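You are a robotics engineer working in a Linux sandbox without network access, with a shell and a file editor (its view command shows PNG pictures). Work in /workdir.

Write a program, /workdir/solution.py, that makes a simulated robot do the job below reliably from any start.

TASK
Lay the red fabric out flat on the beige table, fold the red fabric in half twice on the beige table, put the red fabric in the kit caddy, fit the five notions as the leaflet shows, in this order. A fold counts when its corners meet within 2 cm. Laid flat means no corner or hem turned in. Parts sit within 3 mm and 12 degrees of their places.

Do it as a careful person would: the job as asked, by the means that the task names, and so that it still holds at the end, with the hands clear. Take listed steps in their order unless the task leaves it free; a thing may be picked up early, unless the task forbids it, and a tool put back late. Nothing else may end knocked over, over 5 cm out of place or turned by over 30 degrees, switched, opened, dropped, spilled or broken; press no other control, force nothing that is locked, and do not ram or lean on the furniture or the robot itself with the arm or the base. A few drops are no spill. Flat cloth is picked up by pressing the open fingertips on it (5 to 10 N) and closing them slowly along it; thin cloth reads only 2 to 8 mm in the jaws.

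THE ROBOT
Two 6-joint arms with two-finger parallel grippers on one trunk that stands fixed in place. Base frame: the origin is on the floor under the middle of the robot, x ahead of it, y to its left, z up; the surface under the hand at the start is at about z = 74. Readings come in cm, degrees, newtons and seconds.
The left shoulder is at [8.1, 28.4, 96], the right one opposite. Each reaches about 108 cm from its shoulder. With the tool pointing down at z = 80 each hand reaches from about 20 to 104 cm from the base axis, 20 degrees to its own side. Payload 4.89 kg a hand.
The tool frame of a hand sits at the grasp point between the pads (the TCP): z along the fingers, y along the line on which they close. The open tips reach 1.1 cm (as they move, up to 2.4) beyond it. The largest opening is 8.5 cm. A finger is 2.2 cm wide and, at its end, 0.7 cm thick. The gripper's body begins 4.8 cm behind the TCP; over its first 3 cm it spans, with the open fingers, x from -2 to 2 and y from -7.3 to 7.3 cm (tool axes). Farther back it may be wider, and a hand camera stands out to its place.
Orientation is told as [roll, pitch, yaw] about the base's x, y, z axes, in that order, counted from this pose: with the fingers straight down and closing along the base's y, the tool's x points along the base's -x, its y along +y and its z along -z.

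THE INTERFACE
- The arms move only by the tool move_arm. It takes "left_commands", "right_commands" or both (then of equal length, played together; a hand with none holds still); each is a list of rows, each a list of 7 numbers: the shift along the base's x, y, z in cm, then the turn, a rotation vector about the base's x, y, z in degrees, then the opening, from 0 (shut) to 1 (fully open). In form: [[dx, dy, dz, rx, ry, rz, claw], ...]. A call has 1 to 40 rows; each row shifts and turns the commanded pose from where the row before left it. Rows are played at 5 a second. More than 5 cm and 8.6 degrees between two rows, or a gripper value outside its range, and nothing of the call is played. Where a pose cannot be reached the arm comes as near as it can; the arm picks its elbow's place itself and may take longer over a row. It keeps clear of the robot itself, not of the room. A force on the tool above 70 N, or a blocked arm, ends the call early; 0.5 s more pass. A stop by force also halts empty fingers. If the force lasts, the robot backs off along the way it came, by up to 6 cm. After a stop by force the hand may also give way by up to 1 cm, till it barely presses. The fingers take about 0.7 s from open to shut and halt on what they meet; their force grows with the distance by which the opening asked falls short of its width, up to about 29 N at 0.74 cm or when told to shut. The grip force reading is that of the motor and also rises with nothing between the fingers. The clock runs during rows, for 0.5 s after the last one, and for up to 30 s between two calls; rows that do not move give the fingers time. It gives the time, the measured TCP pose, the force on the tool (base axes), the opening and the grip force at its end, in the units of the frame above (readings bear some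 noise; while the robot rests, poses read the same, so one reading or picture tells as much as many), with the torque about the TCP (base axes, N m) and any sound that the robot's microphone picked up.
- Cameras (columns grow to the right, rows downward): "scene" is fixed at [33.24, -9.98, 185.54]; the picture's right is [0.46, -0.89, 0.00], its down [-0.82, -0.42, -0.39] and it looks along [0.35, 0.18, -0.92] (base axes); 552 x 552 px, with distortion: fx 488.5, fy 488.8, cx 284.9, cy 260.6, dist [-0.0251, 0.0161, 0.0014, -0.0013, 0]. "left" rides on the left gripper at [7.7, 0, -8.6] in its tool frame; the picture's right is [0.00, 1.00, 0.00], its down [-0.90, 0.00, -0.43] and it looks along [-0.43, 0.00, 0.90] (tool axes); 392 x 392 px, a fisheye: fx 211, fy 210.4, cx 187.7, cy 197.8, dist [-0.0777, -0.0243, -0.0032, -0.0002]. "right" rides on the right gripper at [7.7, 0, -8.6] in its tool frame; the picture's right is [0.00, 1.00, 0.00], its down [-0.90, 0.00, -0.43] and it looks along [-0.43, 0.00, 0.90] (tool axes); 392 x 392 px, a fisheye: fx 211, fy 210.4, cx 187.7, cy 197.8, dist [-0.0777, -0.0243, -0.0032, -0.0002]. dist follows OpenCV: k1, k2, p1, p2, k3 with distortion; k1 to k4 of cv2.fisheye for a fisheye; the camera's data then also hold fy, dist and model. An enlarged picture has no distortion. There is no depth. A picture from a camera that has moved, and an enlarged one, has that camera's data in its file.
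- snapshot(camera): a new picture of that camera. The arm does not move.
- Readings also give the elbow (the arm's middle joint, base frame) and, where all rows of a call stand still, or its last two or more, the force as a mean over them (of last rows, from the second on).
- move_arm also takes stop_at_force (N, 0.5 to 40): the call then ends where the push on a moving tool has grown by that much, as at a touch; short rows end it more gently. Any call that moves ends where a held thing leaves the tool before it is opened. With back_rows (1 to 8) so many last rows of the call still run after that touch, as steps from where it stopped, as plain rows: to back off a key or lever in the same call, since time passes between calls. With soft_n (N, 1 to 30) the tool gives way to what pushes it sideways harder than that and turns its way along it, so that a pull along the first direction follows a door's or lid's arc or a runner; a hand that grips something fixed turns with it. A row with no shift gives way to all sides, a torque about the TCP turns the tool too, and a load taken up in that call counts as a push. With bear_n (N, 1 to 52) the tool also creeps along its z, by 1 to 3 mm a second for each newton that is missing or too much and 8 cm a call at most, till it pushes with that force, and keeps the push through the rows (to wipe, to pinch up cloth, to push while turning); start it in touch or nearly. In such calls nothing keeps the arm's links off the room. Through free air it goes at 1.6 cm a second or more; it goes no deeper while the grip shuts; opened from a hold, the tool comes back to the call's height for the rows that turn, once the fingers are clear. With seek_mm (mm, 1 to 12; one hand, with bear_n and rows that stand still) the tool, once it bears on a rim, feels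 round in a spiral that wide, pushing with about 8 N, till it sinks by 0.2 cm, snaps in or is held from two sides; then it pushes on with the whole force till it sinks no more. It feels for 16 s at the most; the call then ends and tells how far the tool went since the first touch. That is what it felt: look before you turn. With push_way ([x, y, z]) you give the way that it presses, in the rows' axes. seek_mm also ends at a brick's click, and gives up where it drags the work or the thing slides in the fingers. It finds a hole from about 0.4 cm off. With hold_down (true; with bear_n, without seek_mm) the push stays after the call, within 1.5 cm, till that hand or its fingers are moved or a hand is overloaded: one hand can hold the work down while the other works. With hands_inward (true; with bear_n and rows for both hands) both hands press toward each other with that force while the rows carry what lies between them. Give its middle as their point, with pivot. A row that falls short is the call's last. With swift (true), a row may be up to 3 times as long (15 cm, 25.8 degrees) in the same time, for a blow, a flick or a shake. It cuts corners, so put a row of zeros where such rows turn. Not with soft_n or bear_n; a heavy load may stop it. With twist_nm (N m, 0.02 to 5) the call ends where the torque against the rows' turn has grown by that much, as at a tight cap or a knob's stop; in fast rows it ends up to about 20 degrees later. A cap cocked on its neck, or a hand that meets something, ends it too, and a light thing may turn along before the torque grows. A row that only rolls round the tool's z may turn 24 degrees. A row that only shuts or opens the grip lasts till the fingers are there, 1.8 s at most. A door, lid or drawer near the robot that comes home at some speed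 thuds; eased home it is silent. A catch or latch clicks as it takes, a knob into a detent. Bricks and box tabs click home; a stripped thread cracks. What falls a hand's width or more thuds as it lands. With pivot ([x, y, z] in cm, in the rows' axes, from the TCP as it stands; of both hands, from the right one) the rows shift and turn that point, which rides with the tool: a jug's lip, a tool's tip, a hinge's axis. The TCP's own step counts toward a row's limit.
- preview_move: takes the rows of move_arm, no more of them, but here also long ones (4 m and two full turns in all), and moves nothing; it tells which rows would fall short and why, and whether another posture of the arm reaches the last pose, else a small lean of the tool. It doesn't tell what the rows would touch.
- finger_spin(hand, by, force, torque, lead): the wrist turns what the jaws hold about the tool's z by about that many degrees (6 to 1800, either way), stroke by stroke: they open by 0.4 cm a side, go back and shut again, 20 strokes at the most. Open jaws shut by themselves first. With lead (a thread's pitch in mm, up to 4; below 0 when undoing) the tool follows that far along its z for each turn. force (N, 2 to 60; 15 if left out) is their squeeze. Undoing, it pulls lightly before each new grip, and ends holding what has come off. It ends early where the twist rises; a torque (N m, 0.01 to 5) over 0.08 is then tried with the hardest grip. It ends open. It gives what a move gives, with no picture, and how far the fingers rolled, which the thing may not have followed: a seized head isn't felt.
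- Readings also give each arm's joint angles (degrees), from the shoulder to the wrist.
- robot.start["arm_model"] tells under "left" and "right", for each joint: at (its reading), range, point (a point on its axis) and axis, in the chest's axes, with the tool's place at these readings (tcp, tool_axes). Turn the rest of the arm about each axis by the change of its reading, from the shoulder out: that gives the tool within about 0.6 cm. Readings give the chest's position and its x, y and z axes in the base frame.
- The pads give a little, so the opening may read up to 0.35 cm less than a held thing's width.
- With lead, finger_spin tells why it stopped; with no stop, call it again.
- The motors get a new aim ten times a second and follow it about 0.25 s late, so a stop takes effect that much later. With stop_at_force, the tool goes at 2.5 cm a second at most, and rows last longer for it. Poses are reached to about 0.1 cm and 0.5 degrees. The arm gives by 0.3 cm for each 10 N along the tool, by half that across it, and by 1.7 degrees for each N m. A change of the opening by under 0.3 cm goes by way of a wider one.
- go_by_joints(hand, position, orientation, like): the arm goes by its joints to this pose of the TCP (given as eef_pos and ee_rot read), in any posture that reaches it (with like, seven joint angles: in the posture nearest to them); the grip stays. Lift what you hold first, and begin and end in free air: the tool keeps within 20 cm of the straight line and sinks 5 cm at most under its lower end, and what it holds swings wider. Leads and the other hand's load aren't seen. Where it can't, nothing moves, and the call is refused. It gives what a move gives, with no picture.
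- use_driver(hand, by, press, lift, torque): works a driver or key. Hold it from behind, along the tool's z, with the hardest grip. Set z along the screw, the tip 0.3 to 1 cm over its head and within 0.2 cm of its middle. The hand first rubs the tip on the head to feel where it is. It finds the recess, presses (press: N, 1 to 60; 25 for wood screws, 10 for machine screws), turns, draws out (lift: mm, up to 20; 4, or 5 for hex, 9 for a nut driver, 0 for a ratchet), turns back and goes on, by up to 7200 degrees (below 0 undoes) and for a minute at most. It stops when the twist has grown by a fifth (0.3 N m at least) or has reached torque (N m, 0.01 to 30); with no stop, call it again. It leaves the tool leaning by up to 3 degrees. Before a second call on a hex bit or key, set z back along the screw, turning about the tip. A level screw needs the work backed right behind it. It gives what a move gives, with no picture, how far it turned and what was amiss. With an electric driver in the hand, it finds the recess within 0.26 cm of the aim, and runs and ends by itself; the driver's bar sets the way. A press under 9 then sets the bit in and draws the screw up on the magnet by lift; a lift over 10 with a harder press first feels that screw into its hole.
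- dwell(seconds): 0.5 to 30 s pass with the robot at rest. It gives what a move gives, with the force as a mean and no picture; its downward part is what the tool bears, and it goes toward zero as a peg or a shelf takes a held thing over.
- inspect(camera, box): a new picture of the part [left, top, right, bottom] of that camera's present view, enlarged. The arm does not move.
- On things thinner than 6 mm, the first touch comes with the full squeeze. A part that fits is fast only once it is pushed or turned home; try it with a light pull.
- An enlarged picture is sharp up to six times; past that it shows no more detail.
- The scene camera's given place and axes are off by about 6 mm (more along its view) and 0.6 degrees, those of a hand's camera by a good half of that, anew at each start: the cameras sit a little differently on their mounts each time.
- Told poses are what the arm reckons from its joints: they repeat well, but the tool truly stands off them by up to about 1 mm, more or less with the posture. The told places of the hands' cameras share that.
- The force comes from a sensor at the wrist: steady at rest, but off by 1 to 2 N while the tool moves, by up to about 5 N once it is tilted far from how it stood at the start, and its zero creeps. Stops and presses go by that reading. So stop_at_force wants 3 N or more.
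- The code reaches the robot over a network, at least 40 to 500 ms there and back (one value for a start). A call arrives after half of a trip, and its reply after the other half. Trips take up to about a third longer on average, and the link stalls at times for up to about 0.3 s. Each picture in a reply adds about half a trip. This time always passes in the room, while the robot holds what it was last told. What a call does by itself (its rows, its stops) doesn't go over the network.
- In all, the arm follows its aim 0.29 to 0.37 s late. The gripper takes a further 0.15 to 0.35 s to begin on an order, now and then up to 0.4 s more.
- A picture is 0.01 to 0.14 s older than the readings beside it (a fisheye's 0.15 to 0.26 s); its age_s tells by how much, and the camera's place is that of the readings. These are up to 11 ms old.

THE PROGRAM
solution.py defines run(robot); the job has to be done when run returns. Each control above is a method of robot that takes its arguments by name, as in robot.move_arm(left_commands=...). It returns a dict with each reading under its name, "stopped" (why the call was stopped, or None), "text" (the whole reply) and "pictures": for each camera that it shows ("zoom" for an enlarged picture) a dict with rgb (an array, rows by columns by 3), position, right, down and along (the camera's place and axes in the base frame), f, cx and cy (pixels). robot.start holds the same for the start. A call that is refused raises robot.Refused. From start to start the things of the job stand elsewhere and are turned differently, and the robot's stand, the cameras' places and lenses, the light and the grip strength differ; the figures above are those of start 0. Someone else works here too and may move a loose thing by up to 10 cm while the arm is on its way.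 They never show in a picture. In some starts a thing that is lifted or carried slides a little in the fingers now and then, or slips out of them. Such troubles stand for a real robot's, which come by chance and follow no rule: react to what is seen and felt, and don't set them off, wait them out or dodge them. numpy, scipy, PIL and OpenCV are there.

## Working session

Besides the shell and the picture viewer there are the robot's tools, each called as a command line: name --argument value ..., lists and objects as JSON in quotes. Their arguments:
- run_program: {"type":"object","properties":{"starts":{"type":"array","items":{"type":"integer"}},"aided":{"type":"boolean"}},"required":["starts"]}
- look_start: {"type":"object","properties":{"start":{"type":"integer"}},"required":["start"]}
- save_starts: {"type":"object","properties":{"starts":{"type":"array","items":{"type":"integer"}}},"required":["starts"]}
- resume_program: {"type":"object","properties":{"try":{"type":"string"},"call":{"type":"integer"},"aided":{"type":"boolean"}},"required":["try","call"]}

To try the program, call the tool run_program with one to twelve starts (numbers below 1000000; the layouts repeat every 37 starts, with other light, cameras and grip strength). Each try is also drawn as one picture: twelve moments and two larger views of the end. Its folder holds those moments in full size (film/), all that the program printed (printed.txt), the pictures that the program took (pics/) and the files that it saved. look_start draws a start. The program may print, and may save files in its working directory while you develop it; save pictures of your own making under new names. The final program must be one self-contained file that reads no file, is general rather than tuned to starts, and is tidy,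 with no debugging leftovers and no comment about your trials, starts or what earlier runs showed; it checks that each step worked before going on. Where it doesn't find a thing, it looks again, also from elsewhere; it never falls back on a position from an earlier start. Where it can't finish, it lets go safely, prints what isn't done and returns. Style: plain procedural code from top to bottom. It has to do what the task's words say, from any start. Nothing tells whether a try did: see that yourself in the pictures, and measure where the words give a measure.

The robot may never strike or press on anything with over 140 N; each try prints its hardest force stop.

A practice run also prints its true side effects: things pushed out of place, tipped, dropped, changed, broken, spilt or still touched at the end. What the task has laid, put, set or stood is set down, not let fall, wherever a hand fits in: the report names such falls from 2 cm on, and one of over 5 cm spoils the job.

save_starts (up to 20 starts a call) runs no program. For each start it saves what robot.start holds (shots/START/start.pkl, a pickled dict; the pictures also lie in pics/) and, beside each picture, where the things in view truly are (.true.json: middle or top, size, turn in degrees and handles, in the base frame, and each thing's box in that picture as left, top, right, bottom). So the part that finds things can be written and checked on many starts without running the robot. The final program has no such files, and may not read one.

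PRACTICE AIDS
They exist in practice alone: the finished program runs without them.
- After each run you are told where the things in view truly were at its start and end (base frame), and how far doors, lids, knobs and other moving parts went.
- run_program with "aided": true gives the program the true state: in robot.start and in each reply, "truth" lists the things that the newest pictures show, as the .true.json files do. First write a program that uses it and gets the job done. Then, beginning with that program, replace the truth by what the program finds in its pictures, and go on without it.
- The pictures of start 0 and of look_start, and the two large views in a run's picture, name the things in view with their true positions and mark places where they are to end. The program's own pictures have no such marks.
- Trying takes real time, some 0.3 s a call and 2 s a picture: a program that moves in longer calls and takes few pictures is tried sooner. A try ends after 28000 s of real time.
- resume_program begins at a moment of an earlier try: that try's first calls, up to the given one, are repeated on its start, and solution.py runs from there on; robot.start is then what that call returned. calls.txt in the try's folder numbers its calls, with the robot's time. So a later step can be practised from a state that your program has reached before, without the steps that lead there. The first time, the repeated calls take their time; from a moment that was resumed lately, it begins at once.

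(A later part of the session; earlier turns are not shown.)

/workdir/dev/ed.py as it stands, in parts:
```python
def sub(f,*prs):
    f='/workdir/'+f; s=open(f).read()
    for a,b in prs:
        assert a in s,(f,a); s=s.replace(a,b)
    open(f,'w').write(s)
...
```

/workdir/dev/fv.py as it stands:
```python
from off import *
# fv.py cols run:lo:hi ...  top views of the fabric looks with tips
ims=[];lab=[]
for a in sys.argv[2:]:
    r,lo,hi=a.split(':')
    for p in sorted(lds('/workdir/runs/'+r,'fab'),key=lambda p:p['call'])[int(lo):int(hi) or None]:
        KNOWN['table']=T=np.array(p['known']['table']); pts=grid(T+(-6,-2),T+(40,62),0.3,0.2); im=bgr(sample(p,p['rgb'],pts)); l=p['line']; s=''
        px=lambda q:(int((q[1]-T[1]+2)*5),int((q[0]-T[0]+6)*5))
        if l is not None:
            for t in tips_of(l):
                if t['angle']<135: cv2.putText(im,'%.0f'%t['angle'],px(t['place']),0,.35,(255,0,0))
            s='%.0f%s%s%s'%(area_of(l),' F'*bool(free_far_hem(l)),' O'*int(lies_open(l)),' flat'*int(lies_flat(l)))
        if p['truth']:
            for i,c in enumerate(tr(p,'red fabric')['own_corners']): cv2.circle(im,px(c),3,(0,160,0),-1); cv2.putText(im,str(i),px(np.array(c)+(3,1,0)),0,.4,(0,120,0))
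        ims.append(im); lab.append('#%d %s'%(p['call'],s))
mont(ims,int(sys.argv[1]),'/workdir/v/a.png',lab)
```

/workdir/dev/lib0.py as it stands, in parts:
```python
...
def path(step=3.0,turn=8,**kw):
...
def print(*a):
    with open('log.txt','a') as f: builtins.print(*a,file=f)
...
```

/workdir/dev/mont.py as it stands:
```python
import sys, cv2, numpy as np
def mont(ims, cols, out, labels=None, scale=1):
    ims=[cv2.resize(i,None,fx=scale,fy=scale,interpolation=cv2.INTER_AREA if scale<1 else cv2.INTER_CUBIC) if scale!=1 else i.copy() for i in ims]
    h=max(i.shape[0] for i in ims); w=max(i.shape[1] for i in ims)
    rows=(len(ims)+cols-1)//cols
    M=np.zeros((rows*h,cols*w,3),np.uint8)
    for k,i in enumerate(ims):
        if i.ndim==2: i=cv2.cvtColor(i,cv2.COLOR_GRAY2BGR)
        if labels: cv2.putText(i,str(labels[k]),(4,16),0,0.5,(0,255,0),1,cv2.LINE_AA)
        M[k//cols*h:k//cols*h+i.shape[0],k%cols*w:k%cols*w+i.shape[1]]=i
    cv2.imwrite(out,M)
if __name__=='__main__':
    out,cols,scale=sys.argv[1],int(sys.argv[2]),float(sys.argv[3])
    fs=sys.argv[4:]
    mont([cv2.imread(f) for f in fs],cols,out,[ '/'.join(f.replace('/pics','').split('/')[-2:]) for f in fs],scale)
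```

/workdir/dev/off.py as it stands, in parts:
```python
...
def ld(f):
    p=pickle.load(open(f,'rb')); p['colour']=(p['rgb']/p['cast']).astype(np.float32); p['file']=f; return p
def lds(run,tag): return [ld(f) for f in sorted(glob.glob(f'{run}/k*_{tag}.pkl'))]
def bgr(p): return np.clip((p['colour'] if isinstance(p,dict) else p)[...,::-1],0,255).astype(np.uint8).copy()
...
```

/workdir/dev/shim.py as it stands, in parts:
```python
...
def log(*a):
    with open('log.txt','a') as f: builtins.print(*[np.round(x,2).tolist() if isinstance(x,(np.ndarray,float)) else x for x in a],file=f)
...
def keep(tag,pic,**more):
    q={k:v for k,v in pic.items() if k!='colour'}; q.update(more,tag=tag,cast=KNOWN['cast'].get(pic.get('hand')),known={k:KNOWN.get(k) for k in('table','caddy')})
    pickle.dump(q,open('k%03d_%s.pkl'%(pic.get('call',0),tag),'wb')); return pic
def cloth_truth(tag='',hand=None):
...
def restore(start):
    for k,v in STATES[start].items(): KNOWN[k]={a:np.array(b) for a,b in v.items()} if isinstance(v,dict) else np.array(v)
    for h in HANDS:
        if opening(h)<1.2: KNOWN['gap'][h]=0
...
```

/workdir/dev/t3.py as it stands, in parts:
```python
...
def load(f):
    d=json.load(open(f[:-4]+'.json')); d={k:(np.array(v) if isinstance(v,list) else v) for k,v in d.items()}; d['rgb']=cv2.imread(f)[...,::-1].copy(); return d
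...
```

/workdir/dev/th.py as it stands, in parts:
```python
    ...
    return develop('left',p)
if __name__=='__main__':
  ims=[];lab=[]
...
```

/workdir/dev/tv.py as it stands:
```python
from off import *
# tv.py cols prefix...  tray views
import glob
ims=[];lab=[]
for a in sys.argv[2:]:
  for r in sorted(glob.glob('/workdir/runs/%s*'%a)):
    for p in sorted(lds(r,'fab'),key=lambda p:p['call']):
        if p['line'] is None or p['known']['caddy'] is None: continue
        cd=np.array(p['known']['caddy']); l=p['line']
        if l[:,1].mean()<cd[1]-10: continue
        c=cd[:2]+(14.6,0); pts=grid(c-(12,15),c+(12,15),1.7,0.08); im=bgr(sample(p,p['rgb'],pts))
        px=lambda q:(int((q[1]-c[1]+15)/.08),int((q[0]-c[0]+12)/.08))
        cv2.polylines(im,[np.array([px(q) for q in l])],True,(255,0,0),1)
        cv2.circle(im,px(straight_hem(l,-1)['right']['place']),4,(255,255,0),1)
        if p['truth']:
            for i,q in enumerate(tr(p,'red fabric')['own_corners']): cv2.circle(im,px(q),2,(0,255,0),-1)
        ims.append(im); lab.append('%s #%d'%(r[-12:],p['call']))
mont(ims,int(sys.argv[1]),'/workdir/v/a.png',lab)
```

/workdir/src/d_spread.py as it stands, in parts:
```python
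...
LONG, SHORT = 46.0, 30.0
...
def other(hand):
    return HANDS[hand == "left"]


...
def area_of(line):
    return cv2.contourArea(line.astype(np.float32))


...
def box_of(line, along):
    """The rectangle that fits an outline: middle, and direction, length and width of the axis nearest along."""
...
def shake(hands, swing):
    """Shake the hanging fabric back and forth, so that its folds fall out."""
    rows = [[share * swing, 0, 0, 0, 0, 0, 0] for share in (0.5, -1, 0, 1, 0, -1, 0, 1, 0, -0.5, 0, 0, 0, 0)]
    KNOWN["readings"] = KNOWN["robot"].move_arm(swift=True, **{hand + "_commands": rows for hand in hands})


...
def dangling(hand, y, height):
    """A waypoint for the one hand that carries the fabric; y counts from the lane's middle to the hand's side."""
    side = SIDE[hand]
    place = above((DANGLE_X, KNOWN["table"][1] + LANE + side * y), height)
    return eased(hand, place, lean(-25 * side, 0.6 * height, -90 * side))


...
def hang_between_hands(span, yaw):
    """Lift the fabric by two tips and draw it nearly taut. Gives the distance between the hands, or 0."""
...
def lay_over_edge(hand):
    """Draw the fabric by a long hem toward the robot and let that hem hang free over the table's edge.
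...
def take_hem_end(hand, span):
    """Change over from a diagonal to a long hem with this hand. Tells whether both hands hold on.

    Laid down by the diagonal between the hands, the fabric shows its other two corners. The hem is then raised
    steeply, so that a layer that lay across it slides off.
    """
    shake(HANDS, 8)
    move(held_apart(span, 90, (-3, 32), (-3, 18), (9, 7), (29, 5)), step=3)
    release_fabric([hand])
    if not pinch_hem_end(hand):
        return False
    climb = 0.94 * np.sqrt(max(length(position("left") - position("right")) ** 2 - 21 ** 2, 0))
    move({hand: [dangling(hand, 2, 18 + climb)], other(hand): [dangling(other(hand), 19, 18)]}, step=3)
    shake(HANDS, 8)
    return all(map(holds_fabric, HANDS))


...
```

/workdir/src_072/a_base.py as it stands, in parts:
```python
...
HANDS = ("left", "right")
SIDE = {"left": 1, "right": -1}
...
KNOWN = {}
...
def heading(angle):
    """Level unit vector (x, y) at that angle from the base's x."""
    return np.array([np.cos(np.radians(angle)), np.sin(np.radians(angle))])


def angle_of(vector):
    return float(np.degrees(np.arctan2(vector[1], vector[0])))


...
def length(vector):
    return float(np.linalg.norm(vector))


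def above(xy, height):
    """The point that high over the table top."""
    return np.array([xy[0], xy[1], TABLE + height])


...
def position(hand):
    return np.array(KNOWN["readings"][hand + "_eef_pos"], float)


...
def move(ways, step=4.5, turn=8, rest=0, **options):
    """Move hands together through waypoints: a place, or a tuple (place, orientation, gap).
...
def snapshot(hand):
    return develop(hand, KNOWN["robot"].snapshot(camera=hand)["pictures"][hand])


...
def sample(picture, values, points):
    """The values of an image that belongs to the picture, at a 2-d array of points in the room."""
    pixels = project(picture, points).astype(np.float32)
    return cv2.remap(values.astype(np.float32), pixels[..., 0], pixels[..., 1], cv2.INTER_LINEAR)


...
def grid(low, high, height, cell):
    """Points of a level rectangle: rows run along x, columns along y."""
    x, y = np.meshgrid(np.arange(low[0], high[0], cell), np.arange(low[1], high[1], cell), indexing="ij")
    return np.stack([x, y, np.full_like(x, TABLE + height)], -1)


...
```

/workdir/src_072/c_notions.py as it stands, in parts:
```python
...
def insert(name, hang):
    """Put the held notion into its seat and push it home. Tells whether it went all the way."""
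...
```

View /workdir/v/a.png

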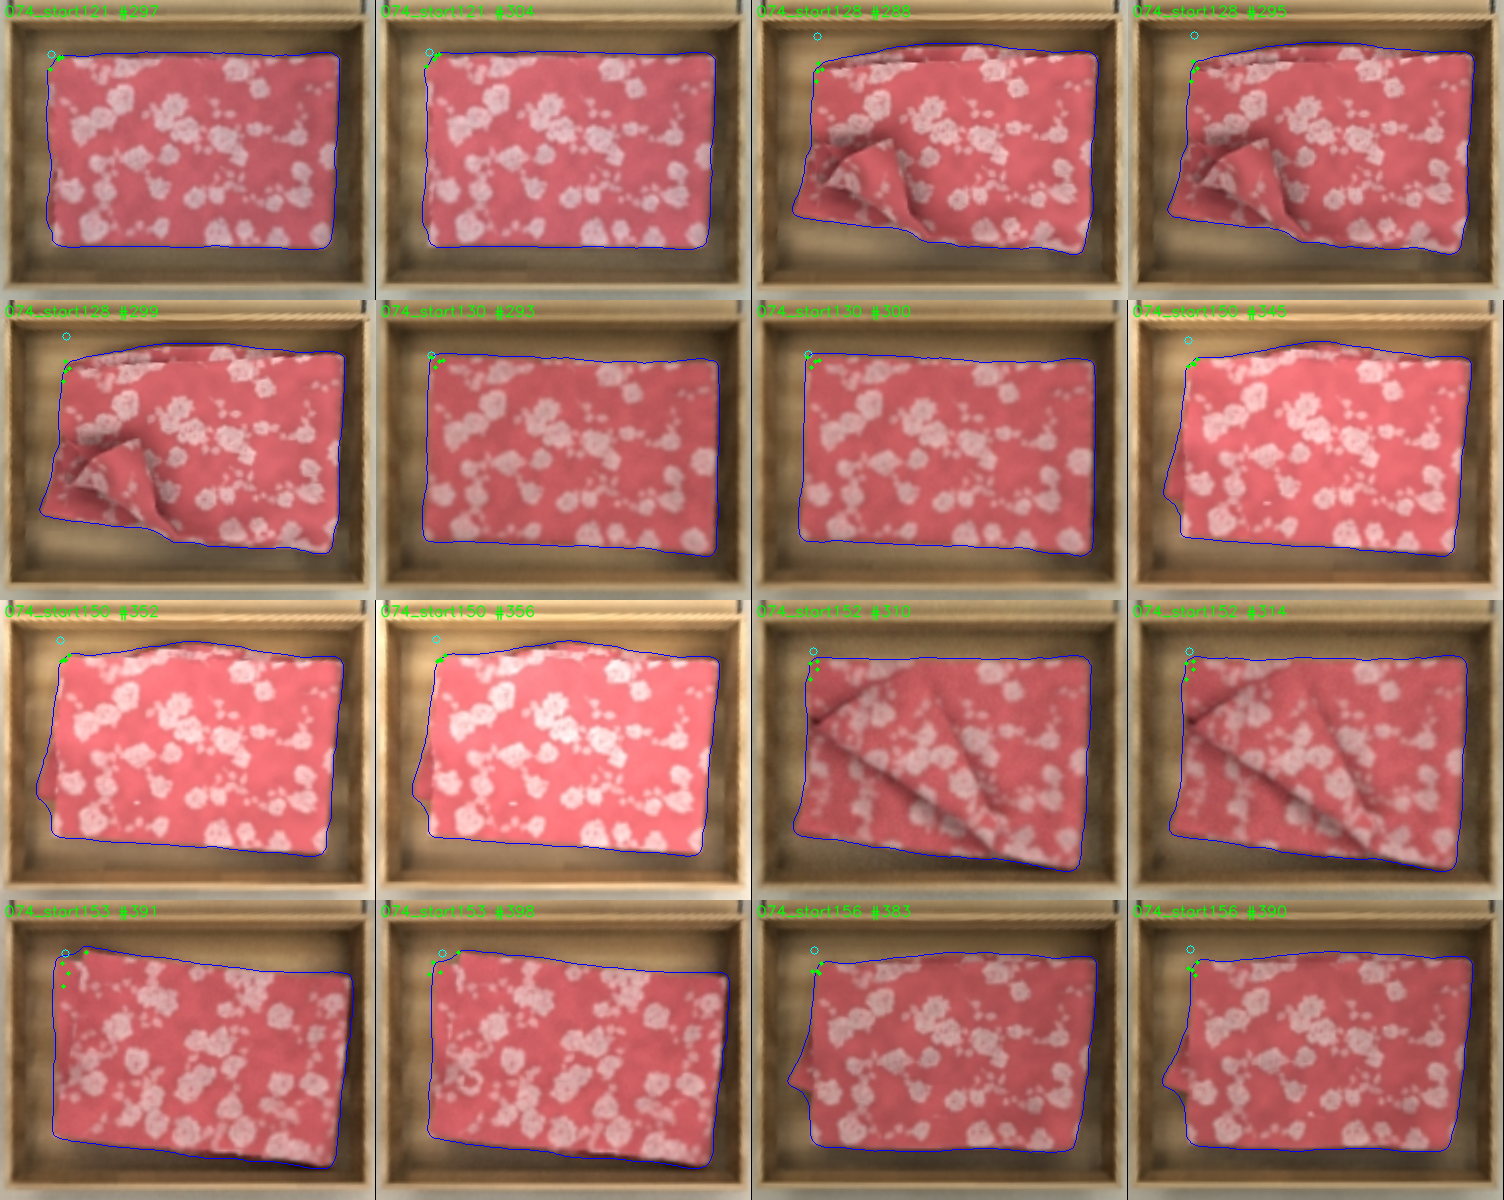

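```bash
cd /workdir && grep -n "OFF_MIDDLE" src_059/*.py | head -3; diff <(sed -n '/^def take_packet/,/^def look_at_tray/p' src_059/e_fold.py) <(sed -n '/^def take_packet/,/^def look_at_tray/p' src/e_fold.py); cd dev; sed -i 's/^    for p in sorted(lds(r,.fab.),key=lambda p:p\[.call.\]):/    last=-99\n&/; s/^        c=cd\[:2\]/        if p["call"]-last<20 and os.environ.get("ONE"): continue\n        last=p["call"]\n&/' tv.py; ONE=1 python3 tv.py 5 072 059 055; python3 -c "
import cv2; im=cv2.imread('/workdir/v/a.png'); cv2.imwrite('/workdir/v/a.png',cv2.resize(im,None,fx=.75,fy=.75,interpolation=cv2.INTER_AREA))"
```

```text
src_059/e_fold.py:6:OFF_MIDDLE = 2.2  # the packet is gripped this much nearer its four loose corners, so that none of them flops over
src_059/e_fold.py:138:    middle += OFF_MIDDLE * heading(turn + 90)
src_059/e_fold.py:142:    lay = [(placed(caddy, above((TRAY_MIDDLE - OFF_MIDDLE + height / 15, y), height)), caddy[2] + 90, tilt)
4c4
<     slide({"left": (middle + (long / 2 - 9) * heading(turn), on_table(8 - OVERHANG, LANE + 14), turn - 270)},
---
>     slide({"left": (middle + (long / 2 - 9) * heading(turn), on_table(8.5 - OVERHANG, LANE + 14), turn - 270)},
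12,13c12,13
<     lay = [(placed(caddy, above((TRAY_MIDDLE - OFF_MIDDLE + height / 15, y), height)), caddy[2] + 90, tilt)
<            for y, height, tilt in ((11, 27, 0), (12, 21.5, 0), (8, 19, 5), (3, 16, 15), (-4, 9.5, 25), (-8, 2.2, 32))]
---
>     lay = [(placed(caddy, above((TRAY_MIDDLE - OFF_MIDDLE + (height - 1) / 5.3, y), height)), caddy[2] + 90, tilt)
>            for y, height, tilt in ((11, 27, 0), (12, 21.5, 0), (8, 19, 5), (3, 16, 15), (-4, 9.5, 25), (-7.3, 2.2, 32))]
```

View /workdir/v/a.png

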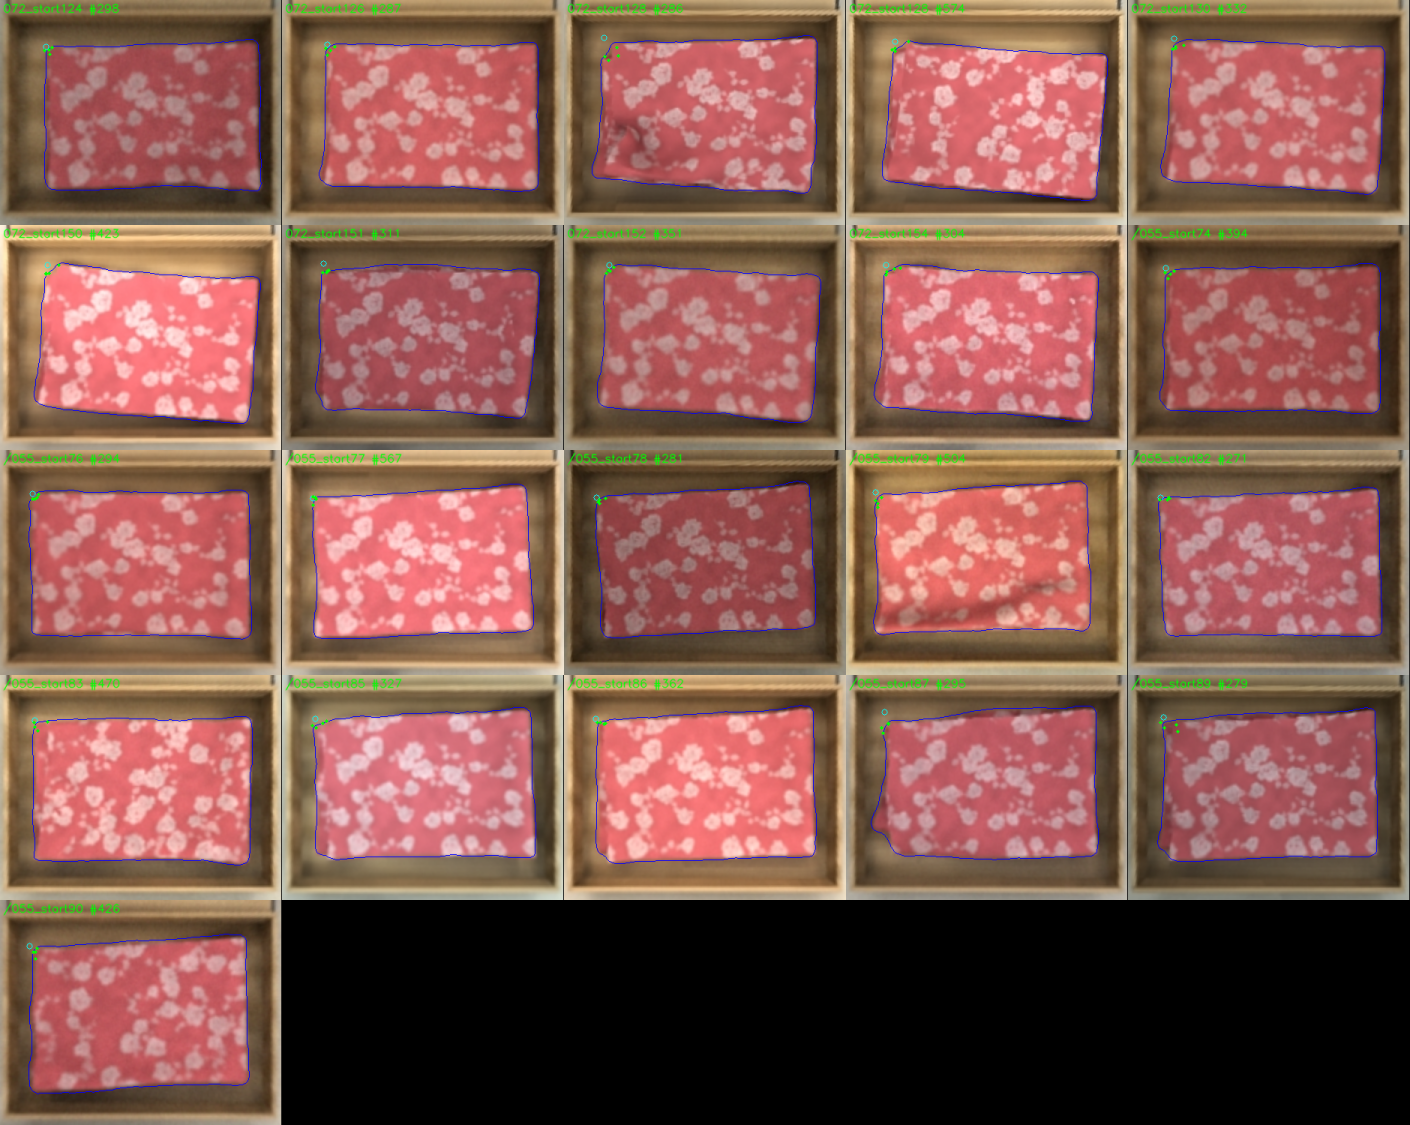

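```bash
cd /workdir/dev; python3 fv.py 6 074_start122:2:14 074_start129:2:14 074_start123:2:8; python3 -c "
import cv2; im=cv2.imread('/workdir/v/a.png'); print(im.shape); cv2.imwrite('/workdir/v/a.png',cv2.resize(im,None,fx=.9,fy=.9,interpolation=cv2.INTER_AREA))"
```

```text
(1150, 1920, 3)
```

View /workdir/v/a.png

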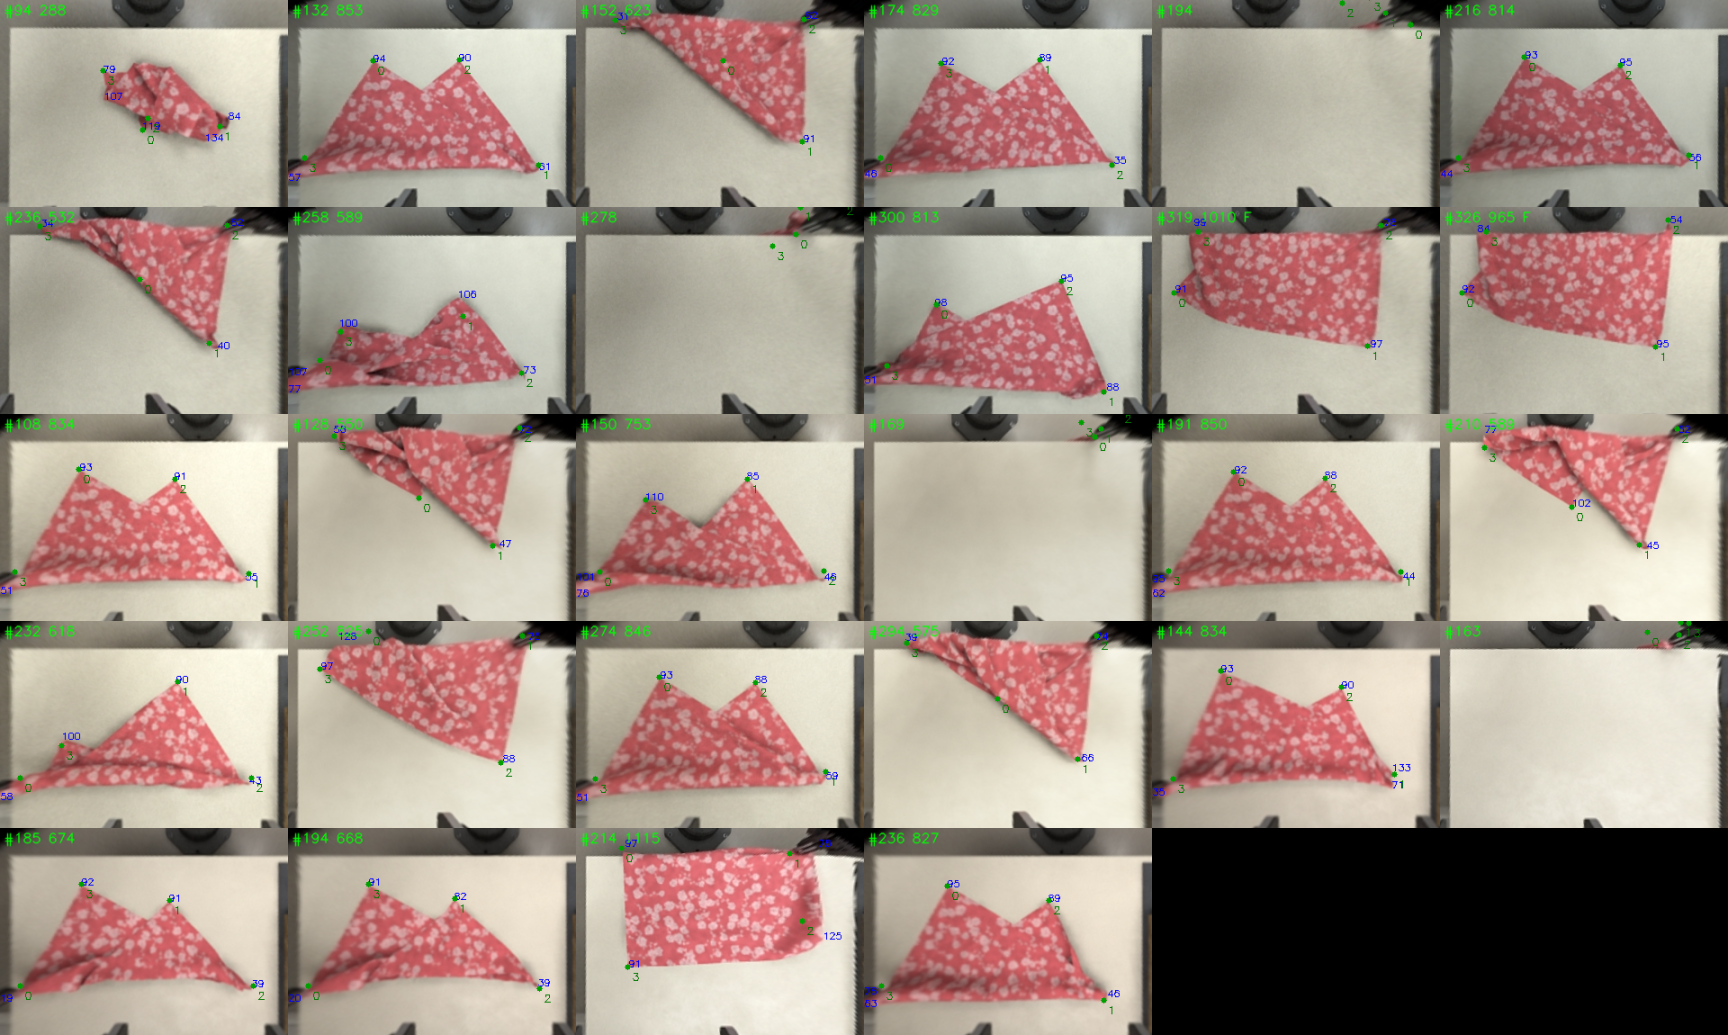

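```bash
cd /workdir; grep -E "^> (pinch|take_hem|hang_b)" runs/074_start129/log.txt | head -6 | cut -c1-150; cat dev/wv.py; python3 - <<'E'
import sys; sys.path.insert(0,'dev')
from ed import *
sub('src/d_spread.py',('move({hand: [dangling(hand, 2, 18 + climb)], other(hand): [dangling(other(hand), 19, 18)]}, step=3)',
'move({hand: [dangling(hand, 16, 26)], other(hand): [dangling(other(hand), 5, 26 + climb)]}, step=3)'))
E
cp dev/e.py dev/e_fab.py; cat > dev/e.py <<'E'
def experiment(robot):
    restore('074_start129'); hand='left'
    def shot():
        for h in ('left',): keep('w',snapshot(h))
        robot.snapshot(camera='scene'); cloth_truth('w')
    shot()
    climb = 0.94 * np.sqrt(max(length(position("left") - position("right")) ** 2 - 21 ** 2, 0))
    move({hand: [dangling(hand, 16, 26)], other(hand): [dangling(other(hand), 5, 26 + climb)]}, step=3); shot()
    shake(HANDS,8); shot()
    span = hang_between_hands(LONG - 3, 45); shot()
    lay_over_edge(hand)
E
bash dev/b.sh
```

```text
> pinch #74 t90 right {'place': [72.88, -33.02], 'inward': 107.01, 'angle': 58.06} -> True 
> hang_between_hands #87 t144 48.92 90 -> 48.92 
> hang_between_hands #100 t192 48.92 90 -> 48.92 
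> pinch #112 t221 left {'place': [57.06, -8.09], 'inward': -8.45, 'angle': 91.38} 1.85 -> True 
> take_hem_end #114 t228 left 48.92 -> True 
> hang_between_hands #118 t237 43.0 45 -> 40.29 
from off import *
# usage: wv.py cols size run tag first last
ims=[];lab=[]
for a in sys.argv[3:]:
    r,tag,lo,hi=a.split(':')
    for p in lds('/workdir/runs/'+r,tag)[int(lo):int(hi) or None]: s=int(sys.argv[2]); ims.append(cv2.resize(bgr(p),(s,s))); lab.append('%s #%d'%(r[:3],p['call']))
mont(ims,int(sys.argv[1]),'/workdir/v/a.png',lab)
```

resume_program --try "074_start129" --call 112 --aided true

```text
start 129: the program ran to its end; ended at 272 s after 31 calls; force stops 0; side effects: kit fabric is still touched; picture: runs/075_start129/film.png
truly, at the start (base frame, cm): red fabric middle [70.9, -16.6, 76.4], its own corners [[78.6, -19.9, 76.8], [71.7, -7.0, 74.1], [73.7, -17.5, 78.2], [72.2, -33.3, 74.2]], 20% lying open; beige table top [91.5, 27.0, 74.0], turned 90.0 degrees; kit caddy top [80.3, 30.0, 75.1], turned -90.0 degrees; fabric glue pen middle [52.4, 29.3, 77.9], turned 153.0 degrees; round tape measure middle [52.5, 35.4, 75.4], turned 122.0 degrees; brass thimble middle [55.6, 18.2, 75.4], turned -61.0 degrees; pincushion middle [62.1, 53.4, 76.0], turned -31.0 degrees; chalk liner middle [54.7, 23.4, 77.3], turned 71.0 degrees; black class mat middle [71.0, 30.0, 74.1], turned -90.0 degrees; kit caddy middle [76.2, 30.0, 76.0], turned -90.0 degrees
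truly, at the end (base frame, cm): red fabric middle [56.1, -13.6, 75.2], its own corners [[61.6, -16.6, 74.1], [73.0, 3.0, 76.0], [62.2, -1.5, 78.5], [45.2, -34.9, 71.2]], 28% lying open; beige table top [91.5, 27.0, 74.0], turned 90.0 degrees; kit caddy top [80.3, 30.0, 75.1], turned -90.0 degrees; fabric glue pen middle [52.4, 29.3, 77.9], turned 153.0 degrees; round tape measure middle [52.5, 35.4, 75.4], turned 122.0 degrees; brass thimble middle [55.6, 18.2, 75.4], turned -61.0 degrees; pincushion middle [62.1, 53.4, 76.0], turned -31.0 degrees; chalk liner middle [54.7, 23.4, 77.3], turned 71.0 degrees; black class mat middle [71.0, 30.0, 74.1], turned -90.0 degrees; kit caddy middle [76.2, 30.0, 76.0], turned -90.0 degrees
```

```bash
cd /workdir; ls runs/075_start129/pics | grep png | tr '\n' ' '; grep -E "TRUE|^  #" runs/075_start129/log.txt | cut -c1-250 | head -14; cd dev; python3 - <<'E'
import glob,cv2
from mont import mont
fs=sorted(glob.glob('/workdir/runs/075_start129/pics/*.png'))
sc=[f for f in fs if 'scene' in f][-4:]; i=[fs.index(f)-1 for f in sc]
ims=[cv2.resize(cv2.imread(f)[110:460,180:530],(450,450),interpolation=cv2.INTER_CUBIC) for f in sc]+[cv2.resize(cv2.imread(fs[k]),(450,450)) for k in i]
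mont(ims,4,'/workdir/v/a.png',['']*8)
E
```

```text
139_left.png 140_right.png 141_left.png 142_scene.png 144_left.png 145_scene.png 147_left.png 148_scene.png 153_left.png 154_scene.png 169_right.png TRUE w [[54.8, -29.4, 74.1], [76.1, 8.1, 76.1], [57.0, -8.3, 76.9], [77.6, -43.5, 78.7]] 30:27.2 21:25.2 32:40.8 01:43.2 31:51.7 02:21.4 0.52 80.8
  #5 t=227 l19 [65.87, -0.94, 99.89] [14.4, -6.4, -91.0] F[-0.2, -0.8, 0.5] o0.21 r19 [66.1, -21.79, 129.63] [-30.7, -13.3, 93.7] F[2.1, 0.2, -1.6] o0.16
TRUE w [[65.1, -20.6, 102.8], [72.7, -17.2, 80.3], [66.5, 0.8, 97.3], [66.3, -23.6, 129.2]] 30:26.6 21:25.5 32:40.2 01:24.0 31:49.7 02:22.1 0.1 130.5
  #8 t=231 l14 [65.89, -0.92, 99.85] [14.4, -6.4, -91.0] F[-0.6, -0.8, 0.8] o0.21 r14 [66.06, -21.74, 129.67] [-30.8, -13.3, 93.7] F[1.5, 1.0, -1.8] o0.16
TRUE w [[63.5, -21.5, 103.1], [70.8, -17.7, 79.9], [66.6, 0.8, 97.2], [66.2, -23.6, 129.2]] 30:26.3 21:25.7 32:40.2 01:24.6 31:49.9 02:23.3 0.09 130.5
  #11 t=232 l1 [65.9, -0.92, 99.86] [14.4, -6.4, -91.0] F[-0.3, -0.6, 0.8] o0.21 r1 [66.07, -21.75, 129.67] [-30.8, -13.3, 93.7] F[1.6, 0.9, -1.8] o0.16
  #12 t=236 l12 [62.48, 0.24, 109.91] [0.2, 0.3, -45.0] F[-0.2, 0.0, -0.8] o0.21 r12 [62.55, -34.06, 110.0] [-0.4, -0.2, 45.0] F[0.5, -0.2, -0.7] o0.16
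  #13 t=238 l11 [62.61, 3.56, 110.07] [0.1, 0.2, -45.1] F[-0.2, -0.2, 0.1] o0.21 r11 [62.59, -37.24, 109.96] [-0.1, 0.2, 45.1] F[0.1, -0.5, -0.7] o0.16 stopped in row 10 (left hand): the force on the tool changed by as much as was asked; the commande
  #14 t=239 l1 [62.52, 3.0, 109.97] [-0.2, -0.3, -44.6] F[-0.3, 0.0, -0.2] o0.21 r1 [62.56, -36.79, 110.06] [0.2, -0.2, 45.1] F[0.1, -0.6, 0.1] o0.16
TRUE w [[64.2, -16.9, 90.7], [66.8, 3.8, 83.3], [61.1, 4.4, 107.4], [61.8, -37.5, 110.3]] 30:28.5 21:24.8 32:42.0 01:22.1 31:49.6 02:27.2 0.16 110.7
  #17 t=241 l1 [62.52, 3.02, 109.98] [-0.2, -0.3, -44.6] F[-0.4, 0.2, 0.2] o0.21 r1 [62.56, -36.79, 110.05] [0.3, -0.2, 45.1] F[0.3, -0.6, -0.7] o0.16
  #18 t=242 l3 [62.53, 1.13, 109.97] [0.1, 0.1, -45.2] F[-0.5, 0.4, -0.3] o0.21 r3 [62.48, -34.88, 109.96] [-0.1, 0.2, 44.6] F[0.2, -0.8, 0.1] o0.16
  #19 t=245 l9 [62.52, 4.05, 110.04] [0.0, 0.0, -45.2] F[-0.3, -2.4, -0.1] o0.21 r9 [62.56, -37.87, 109.94] [-0.1, 0.1, 45.1] F[0.3, 1.5, -0.7] o0.21 stopped in row 9 (left hand): the force on the tool changed by as much as was asked; the commanded p
  #20 t=246 l1 [62.56, 3.61, 109.91] [0.0, 0.0, -44.8] F[-0.2, 0.3, -0.6] o0.21 r1 [62.54, -37.32, 110.06] [0.3, -0.2, 45.1] F[0.5, -0.3, -0.2] o0.16
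```

View /workdir/v/a.png

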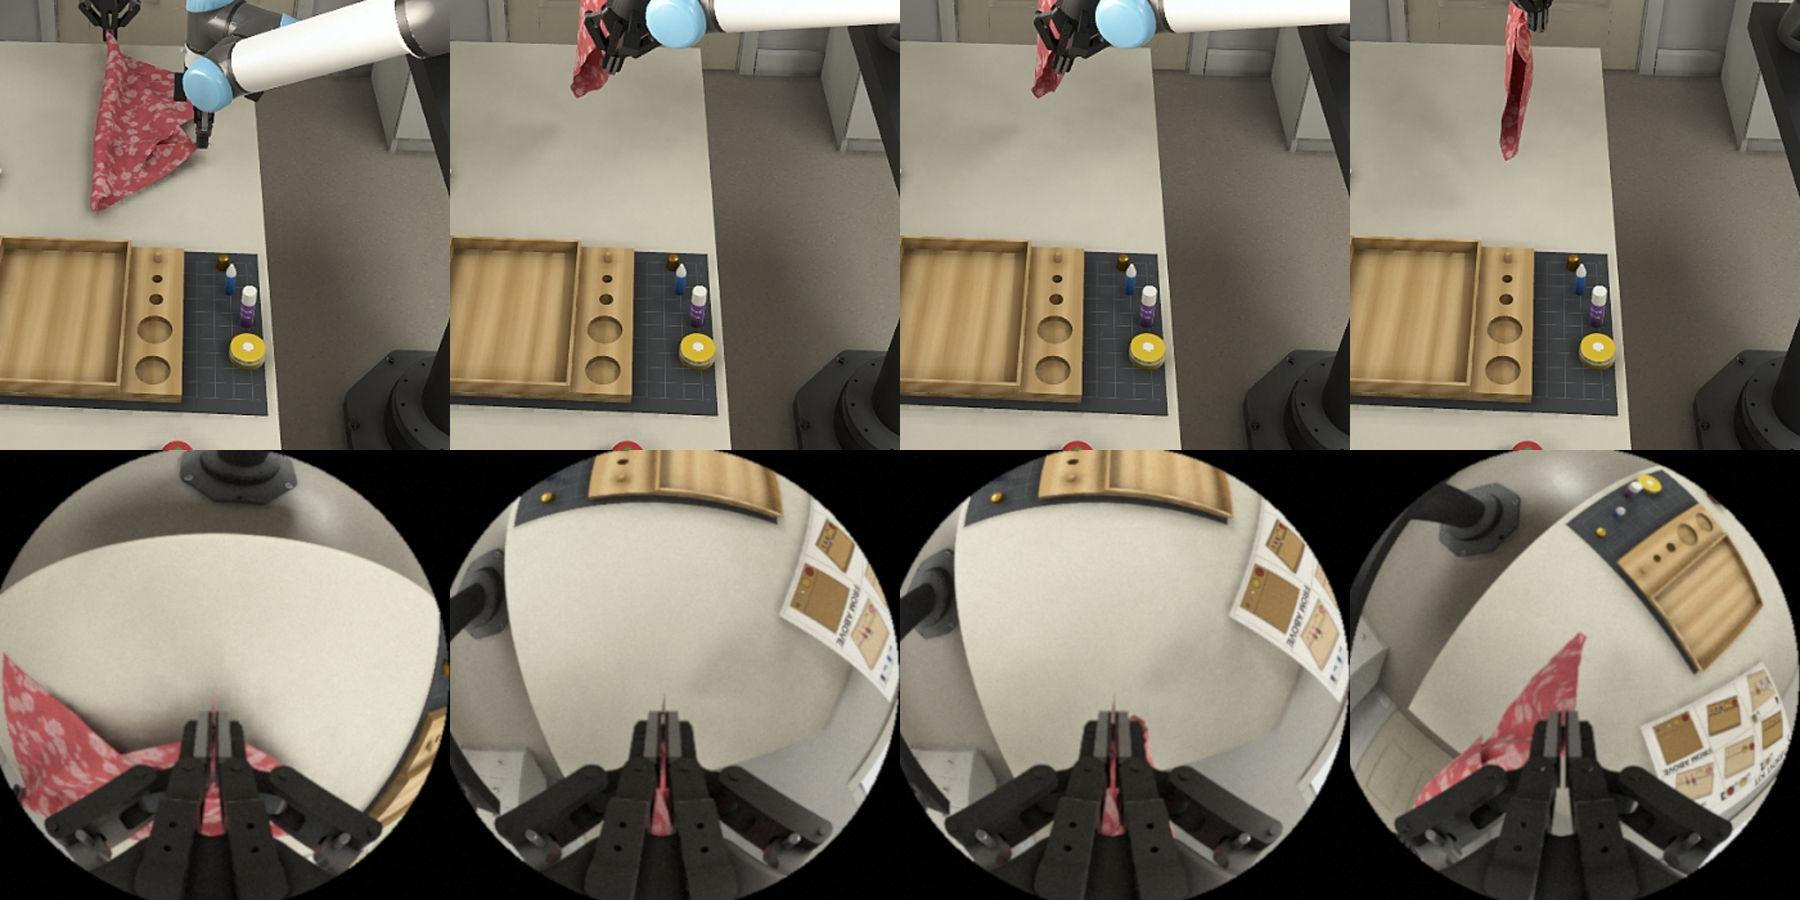

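```bash
cd /workdir/dev; cat > lo2.py <<'E'
from off import *
import re
D=[]
for r in sorted(glob.glob('/workdir/runs/0[4-7]*')):
    if not os.path.exists(r+'/log.txt'): continue
    L=open(r+'/log.txt').read().split('\n'); fabs={int(f.split('/k')[-1].split('_')[0]):f for f in glob.glob(r+'/k*_fab.pkl')}
    for i,l in enumerate(L):
        if l.startswith('> take_hem_end') and '-> True' in l:
            n=int(l.split()[2][1:]); hand=l.split()[4]; b=[k for k in fabs if k<n]; a=[k for k in fabs if k>n]
            if not b or not a: continue
            p=ld(fabs[max(b)]); q=ld(fabs[min(a)])
            pl=[x for x in L[:i] if x.startswith('> pinch')][-1]; tip=eval(re.search(r'\{.*\}',pl).group(0))
            D.append(dict(run=r[14:],p=p,hand=hand,tip=tip,after=0 if q['line'] is None else area_of(q['line'])))
pickle.dump(D,open('/workdir/v/lays.pkl','wb'))
print(len(D),np.histogram([d['after'] for d in D],[0,100,500,700,800,900,1000,1100,1200,1400])[0])
for h in HANDS: print(h,sum(d['hand']==h for d in D),sum(d['hand']==h and d['after']>950 for d in D))
ims=[];lab=[]
for d in D[-12:]:
    p=d['p'];T=np.array(p['known']['table']); pts=grid(T+(2,8),T+(30,48),0.3,0.1); ims.append(bgr(sample(p,p['rgb'],pts))); lab.append('%s %s %.0f'%(d['run'],d['hand'],d['after']))
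mont(ims,4,'/workdir/v/a.png',lab)
E
python3 lo2.py
```

```text
173 [ 8 21 36  6  2  2  1 28 69]
left 114 66
right 59 34
```

View /workdir/v/a.png

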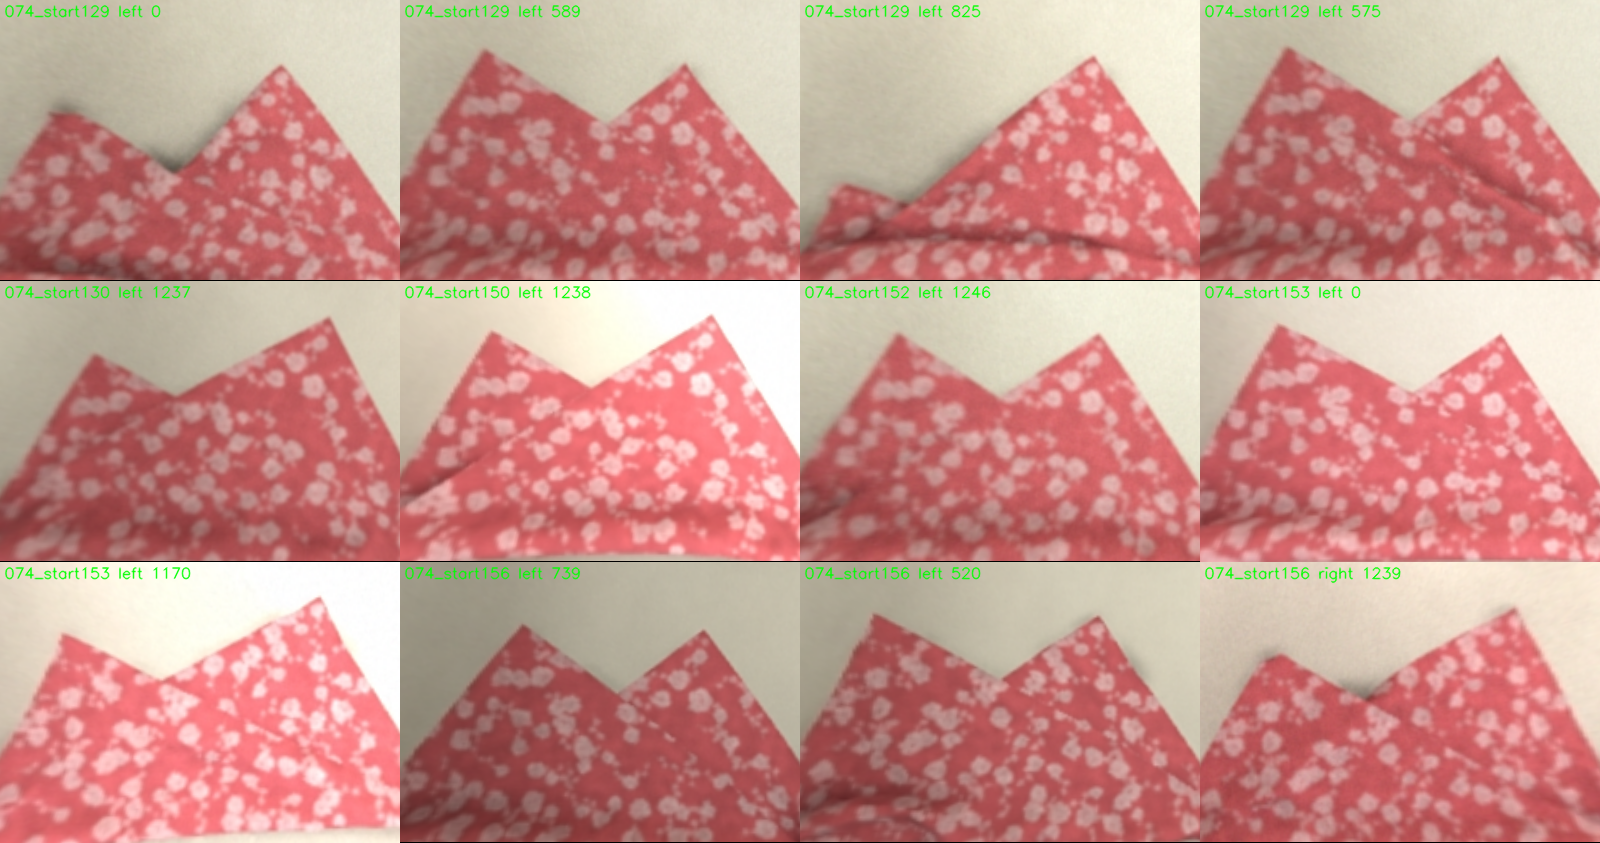

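```bash
cd /workdir/dev; cat > lo3.py <<'E'
from off import *
D=pickle.load(open('/workdir/v/lays.pkl','rb'))
def notch_of(line,tip,hand):
    # walk from the tip toward the holder's side till the outline turns back
    i=np.linalg.norm(line-tip,axis=1).argmin(); way=1 if (line[(i+8)%len(line),1]-tip[1])*SIDE[hand]<0 else -1
    path=line[(i+way*np.arange(160))%len(line)]
    k=np.argmax(path[12:,0]<path[:-12,0]); 
    if k==0: return None
    k=path[:k+13,0].argmax(); m=k+path[k:,0].argmin()
    return path,k,m
def cut(p,N,ang,sig,far=15):
    best=[]
    for da in np.arange(-9,9.1,1.5):
        u=heading(ang+da); v=heading(ang+da+90)
        s,t=np.meshgrid(np.arange(1,far,.1),np.arange(-2.5,2.51,.05),indexing='ij')
        pts=above(N,0.3)+s[...,None]*[*u,0]+t[...,None]*[*v,0]
        g=np.log(sample(p,p['rgb'][...,1],pts)+10)
        e=np.abs(ndimage.gaussian_filter(g,(3,sig),order=(0,2))).mean(0)
        e=ndimage.gaussian_filter1d(e,2.5)
        best.append(e[40:61].max()/np.median(e))
    return max(best)
if __name__=='__main__':
  R=[]
  for d in D:
    p=d['p']; r=notch_of(p['line'],np.array(d['tip']['place']),d['hand'])
    if r is None or r[2]-r[1]<10 or r[1]<10: print('no notch',d['run'],int(d['after'])); continue
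    path,k,m=r; N=path[k]
    aB=angle_of(path[k-4]-path[max(k-30,2)]); aD=angle_of(path[k+4]-path[min(k+30,m-2)])
    M=np.array([heading(aB),-heading(aD)]).T; N=path[k-4]+heading(aB)*np.linalg.solve(M,path[k+4]-path[k-4])[0]
    R.append((cut(p,N,aB,2),cut(p,N,aD,2),k/4,(m-k)/4,d['after']>950))
  R=np.array(R); q=np.log(R[:,0]/R[:,1])
  for lo,hi in zip([-9,-.4,-.2,-.1,0,.1,.2,.4],[-.4,-.2,-.1,0,.1,.2,.4,9]): s=(q>=lo)&(q<hi); print(lo,hi,s.sum(),R[s,4].sum())
  for lo,hi in zip([0,8,11,14,17],[8,11,14,17,40]): s=(R[:,3]>=lo)&(R[:,3]<hi); print('overlap',lo,hi,'top',(s&(q>0)).sum(),R[s&(q>0),4].sum(),'low',(s&(q<0)).sum(),R[s&(q<0),4].sum())
E
python3 lo3.py
```

```text
no notch 040_start48 674
no notch 040_start54 274
no notch 040_start54 792
no notch 040_start54 686
no notch 045_start51 263
no notch 045_start52 109
no notch 051_start38 1263
no notch 051_start45 1272
no notch 053_start43 1278
no notch 053_start47 1236
no notch 053_start54 362
no notch 055_start90 571
no notch 055_start90 1173
-9 -0.4 23 4.0
-0.4 -0.2 26 4.0
-0.2 -0.1 9 3.0
-0.1 0 4 2.0
0 0.1 15 11.0
0.1 0.2 15 15.0
0.2 0.4 36 33.0
0.4 9 32 23.0
overlap 0 8 top 8 4.0 low 5 0.0
overlap 8 11 top 29 25.0 low 2 2.0
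overlap 11 14 top 37 32.0 low 22 6.0
overlap 14 17 top 13 12.0 low 12 3.0
overlap 17 40 top 11 9.0 low 21 2.0
```

```bash
cd /workdir/dev; python3 fv.py 6 074_start127:2:14 074_start122:12:18; grep -E "TRUE look" ../runs/074_start127/log.txt | sed -n 3,9p | cut -c1-150; python3 - <<'E'
from off import *
for p in sorted(lds('/workdir/runs/074_start127','fab'),key=lambda p:p['call'])[2:12]:
    KNOWN['table']=np.array(p['known']['table']); l=p['line']; b=box_of(l,0); print(p['call'],np.round(b[1:],1),round(area_of(l)/b[2]/b[3],3),KNOWN['table'])
E
```

```text
TRUE look#140 area 868 [[66.5, -31.2, 74.1], [91.4, 3.9, 74.1], [65.9, -11.1, 74.1], [87.7, -47.9, 78.2]] 30:27.3 21:29.6 32:43.0 01:43.0 31:52.1 02:2
TRUE look#160 area 1192 [[81.9, -45.2, 74.1], [83.6, 0.1, 74.1], [55.8, -0.1, 74.4], [56.2, -44.4, 71.7]] 30:25.8 21:27.8 32:44.4 01:45.3 31:52.3 02:5
TRUE look#167 area 1168 [[81.9, -45.2, 74.1], [83.7, 0.1, 74.1], [56.1, -0.1, 73.1], [56.2, -44.4, 71.7]] 30:25.8 21:27.6 32:44.3 01:45.3 31:52.4 02:5
TRUE look#179 area 1280 [[92.2, -44.2, 74.1], [89.4, 0.7, 74.1], [62.4, 1.0, 74.1], [62.5, -44.6, 74.3]] 30:29.7 21:27.0 32:45.6 01:45.0 31:52.7 02:54
TRUE look#198 area 1287 [[92.2, -44.2, 74.1], [89.3, 0.9, 74.1], [62.6, 1.2, 74.1], [62.5, -44.5, 74.2]] 30:29.7 21:26.7 32:45.7 01:45.2 31:52.7 02:54
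TRUE look#210 area 1282 [[91.4, -45.1, 74.1], [89.7, 0.2, 74.1], [63.0, 1.5, 74.1], [62.1, -44.1, 74.2]] 30:29.3 21:26.7 32:45.6 01:45.3 31:52.2 02:54
TRUE look#229 area 1281 [[91.5, -45.0, 74.1], [89.7, 0.2, 74.1], [63.1, 1.5, 74.1], [62.1, -44.1, 74.2]] 30:29.4 21:26.6 32:45.6 01:45.2 31:52.2 02:54
140 [14.5 31.5 52.5] 0.524 [ 58.71 -49.86]
160 [ 0.3 26.7 44. ] 1.016 [ 58.71 -49.86]
167 [ 0.5 26.  44. ] 1.021 [ 58.71 -49.86]
179 [ 1.3 27.9 44.9] 1.02 [ 58.71 -49.86]
198 [ 1.1 27.9 45.1] 1.023 [ 58.71 -49.86]
210 [-0.5 27.7 45.2] 1.023 [ 58.71 -49.86]
229 [-0.5 27.7 45.2] 1.024 [ 58.71 -49.86]
251 [-1.2 25.8 44.2] 1.008 [ 58.71 -49.86]
258 [-0.4 24.7 44.5] 1.023 [ 58.71 -49.86]
270 [ 0.8 27.5 45.2] 1.015 [ 58.71 -49.86]
```

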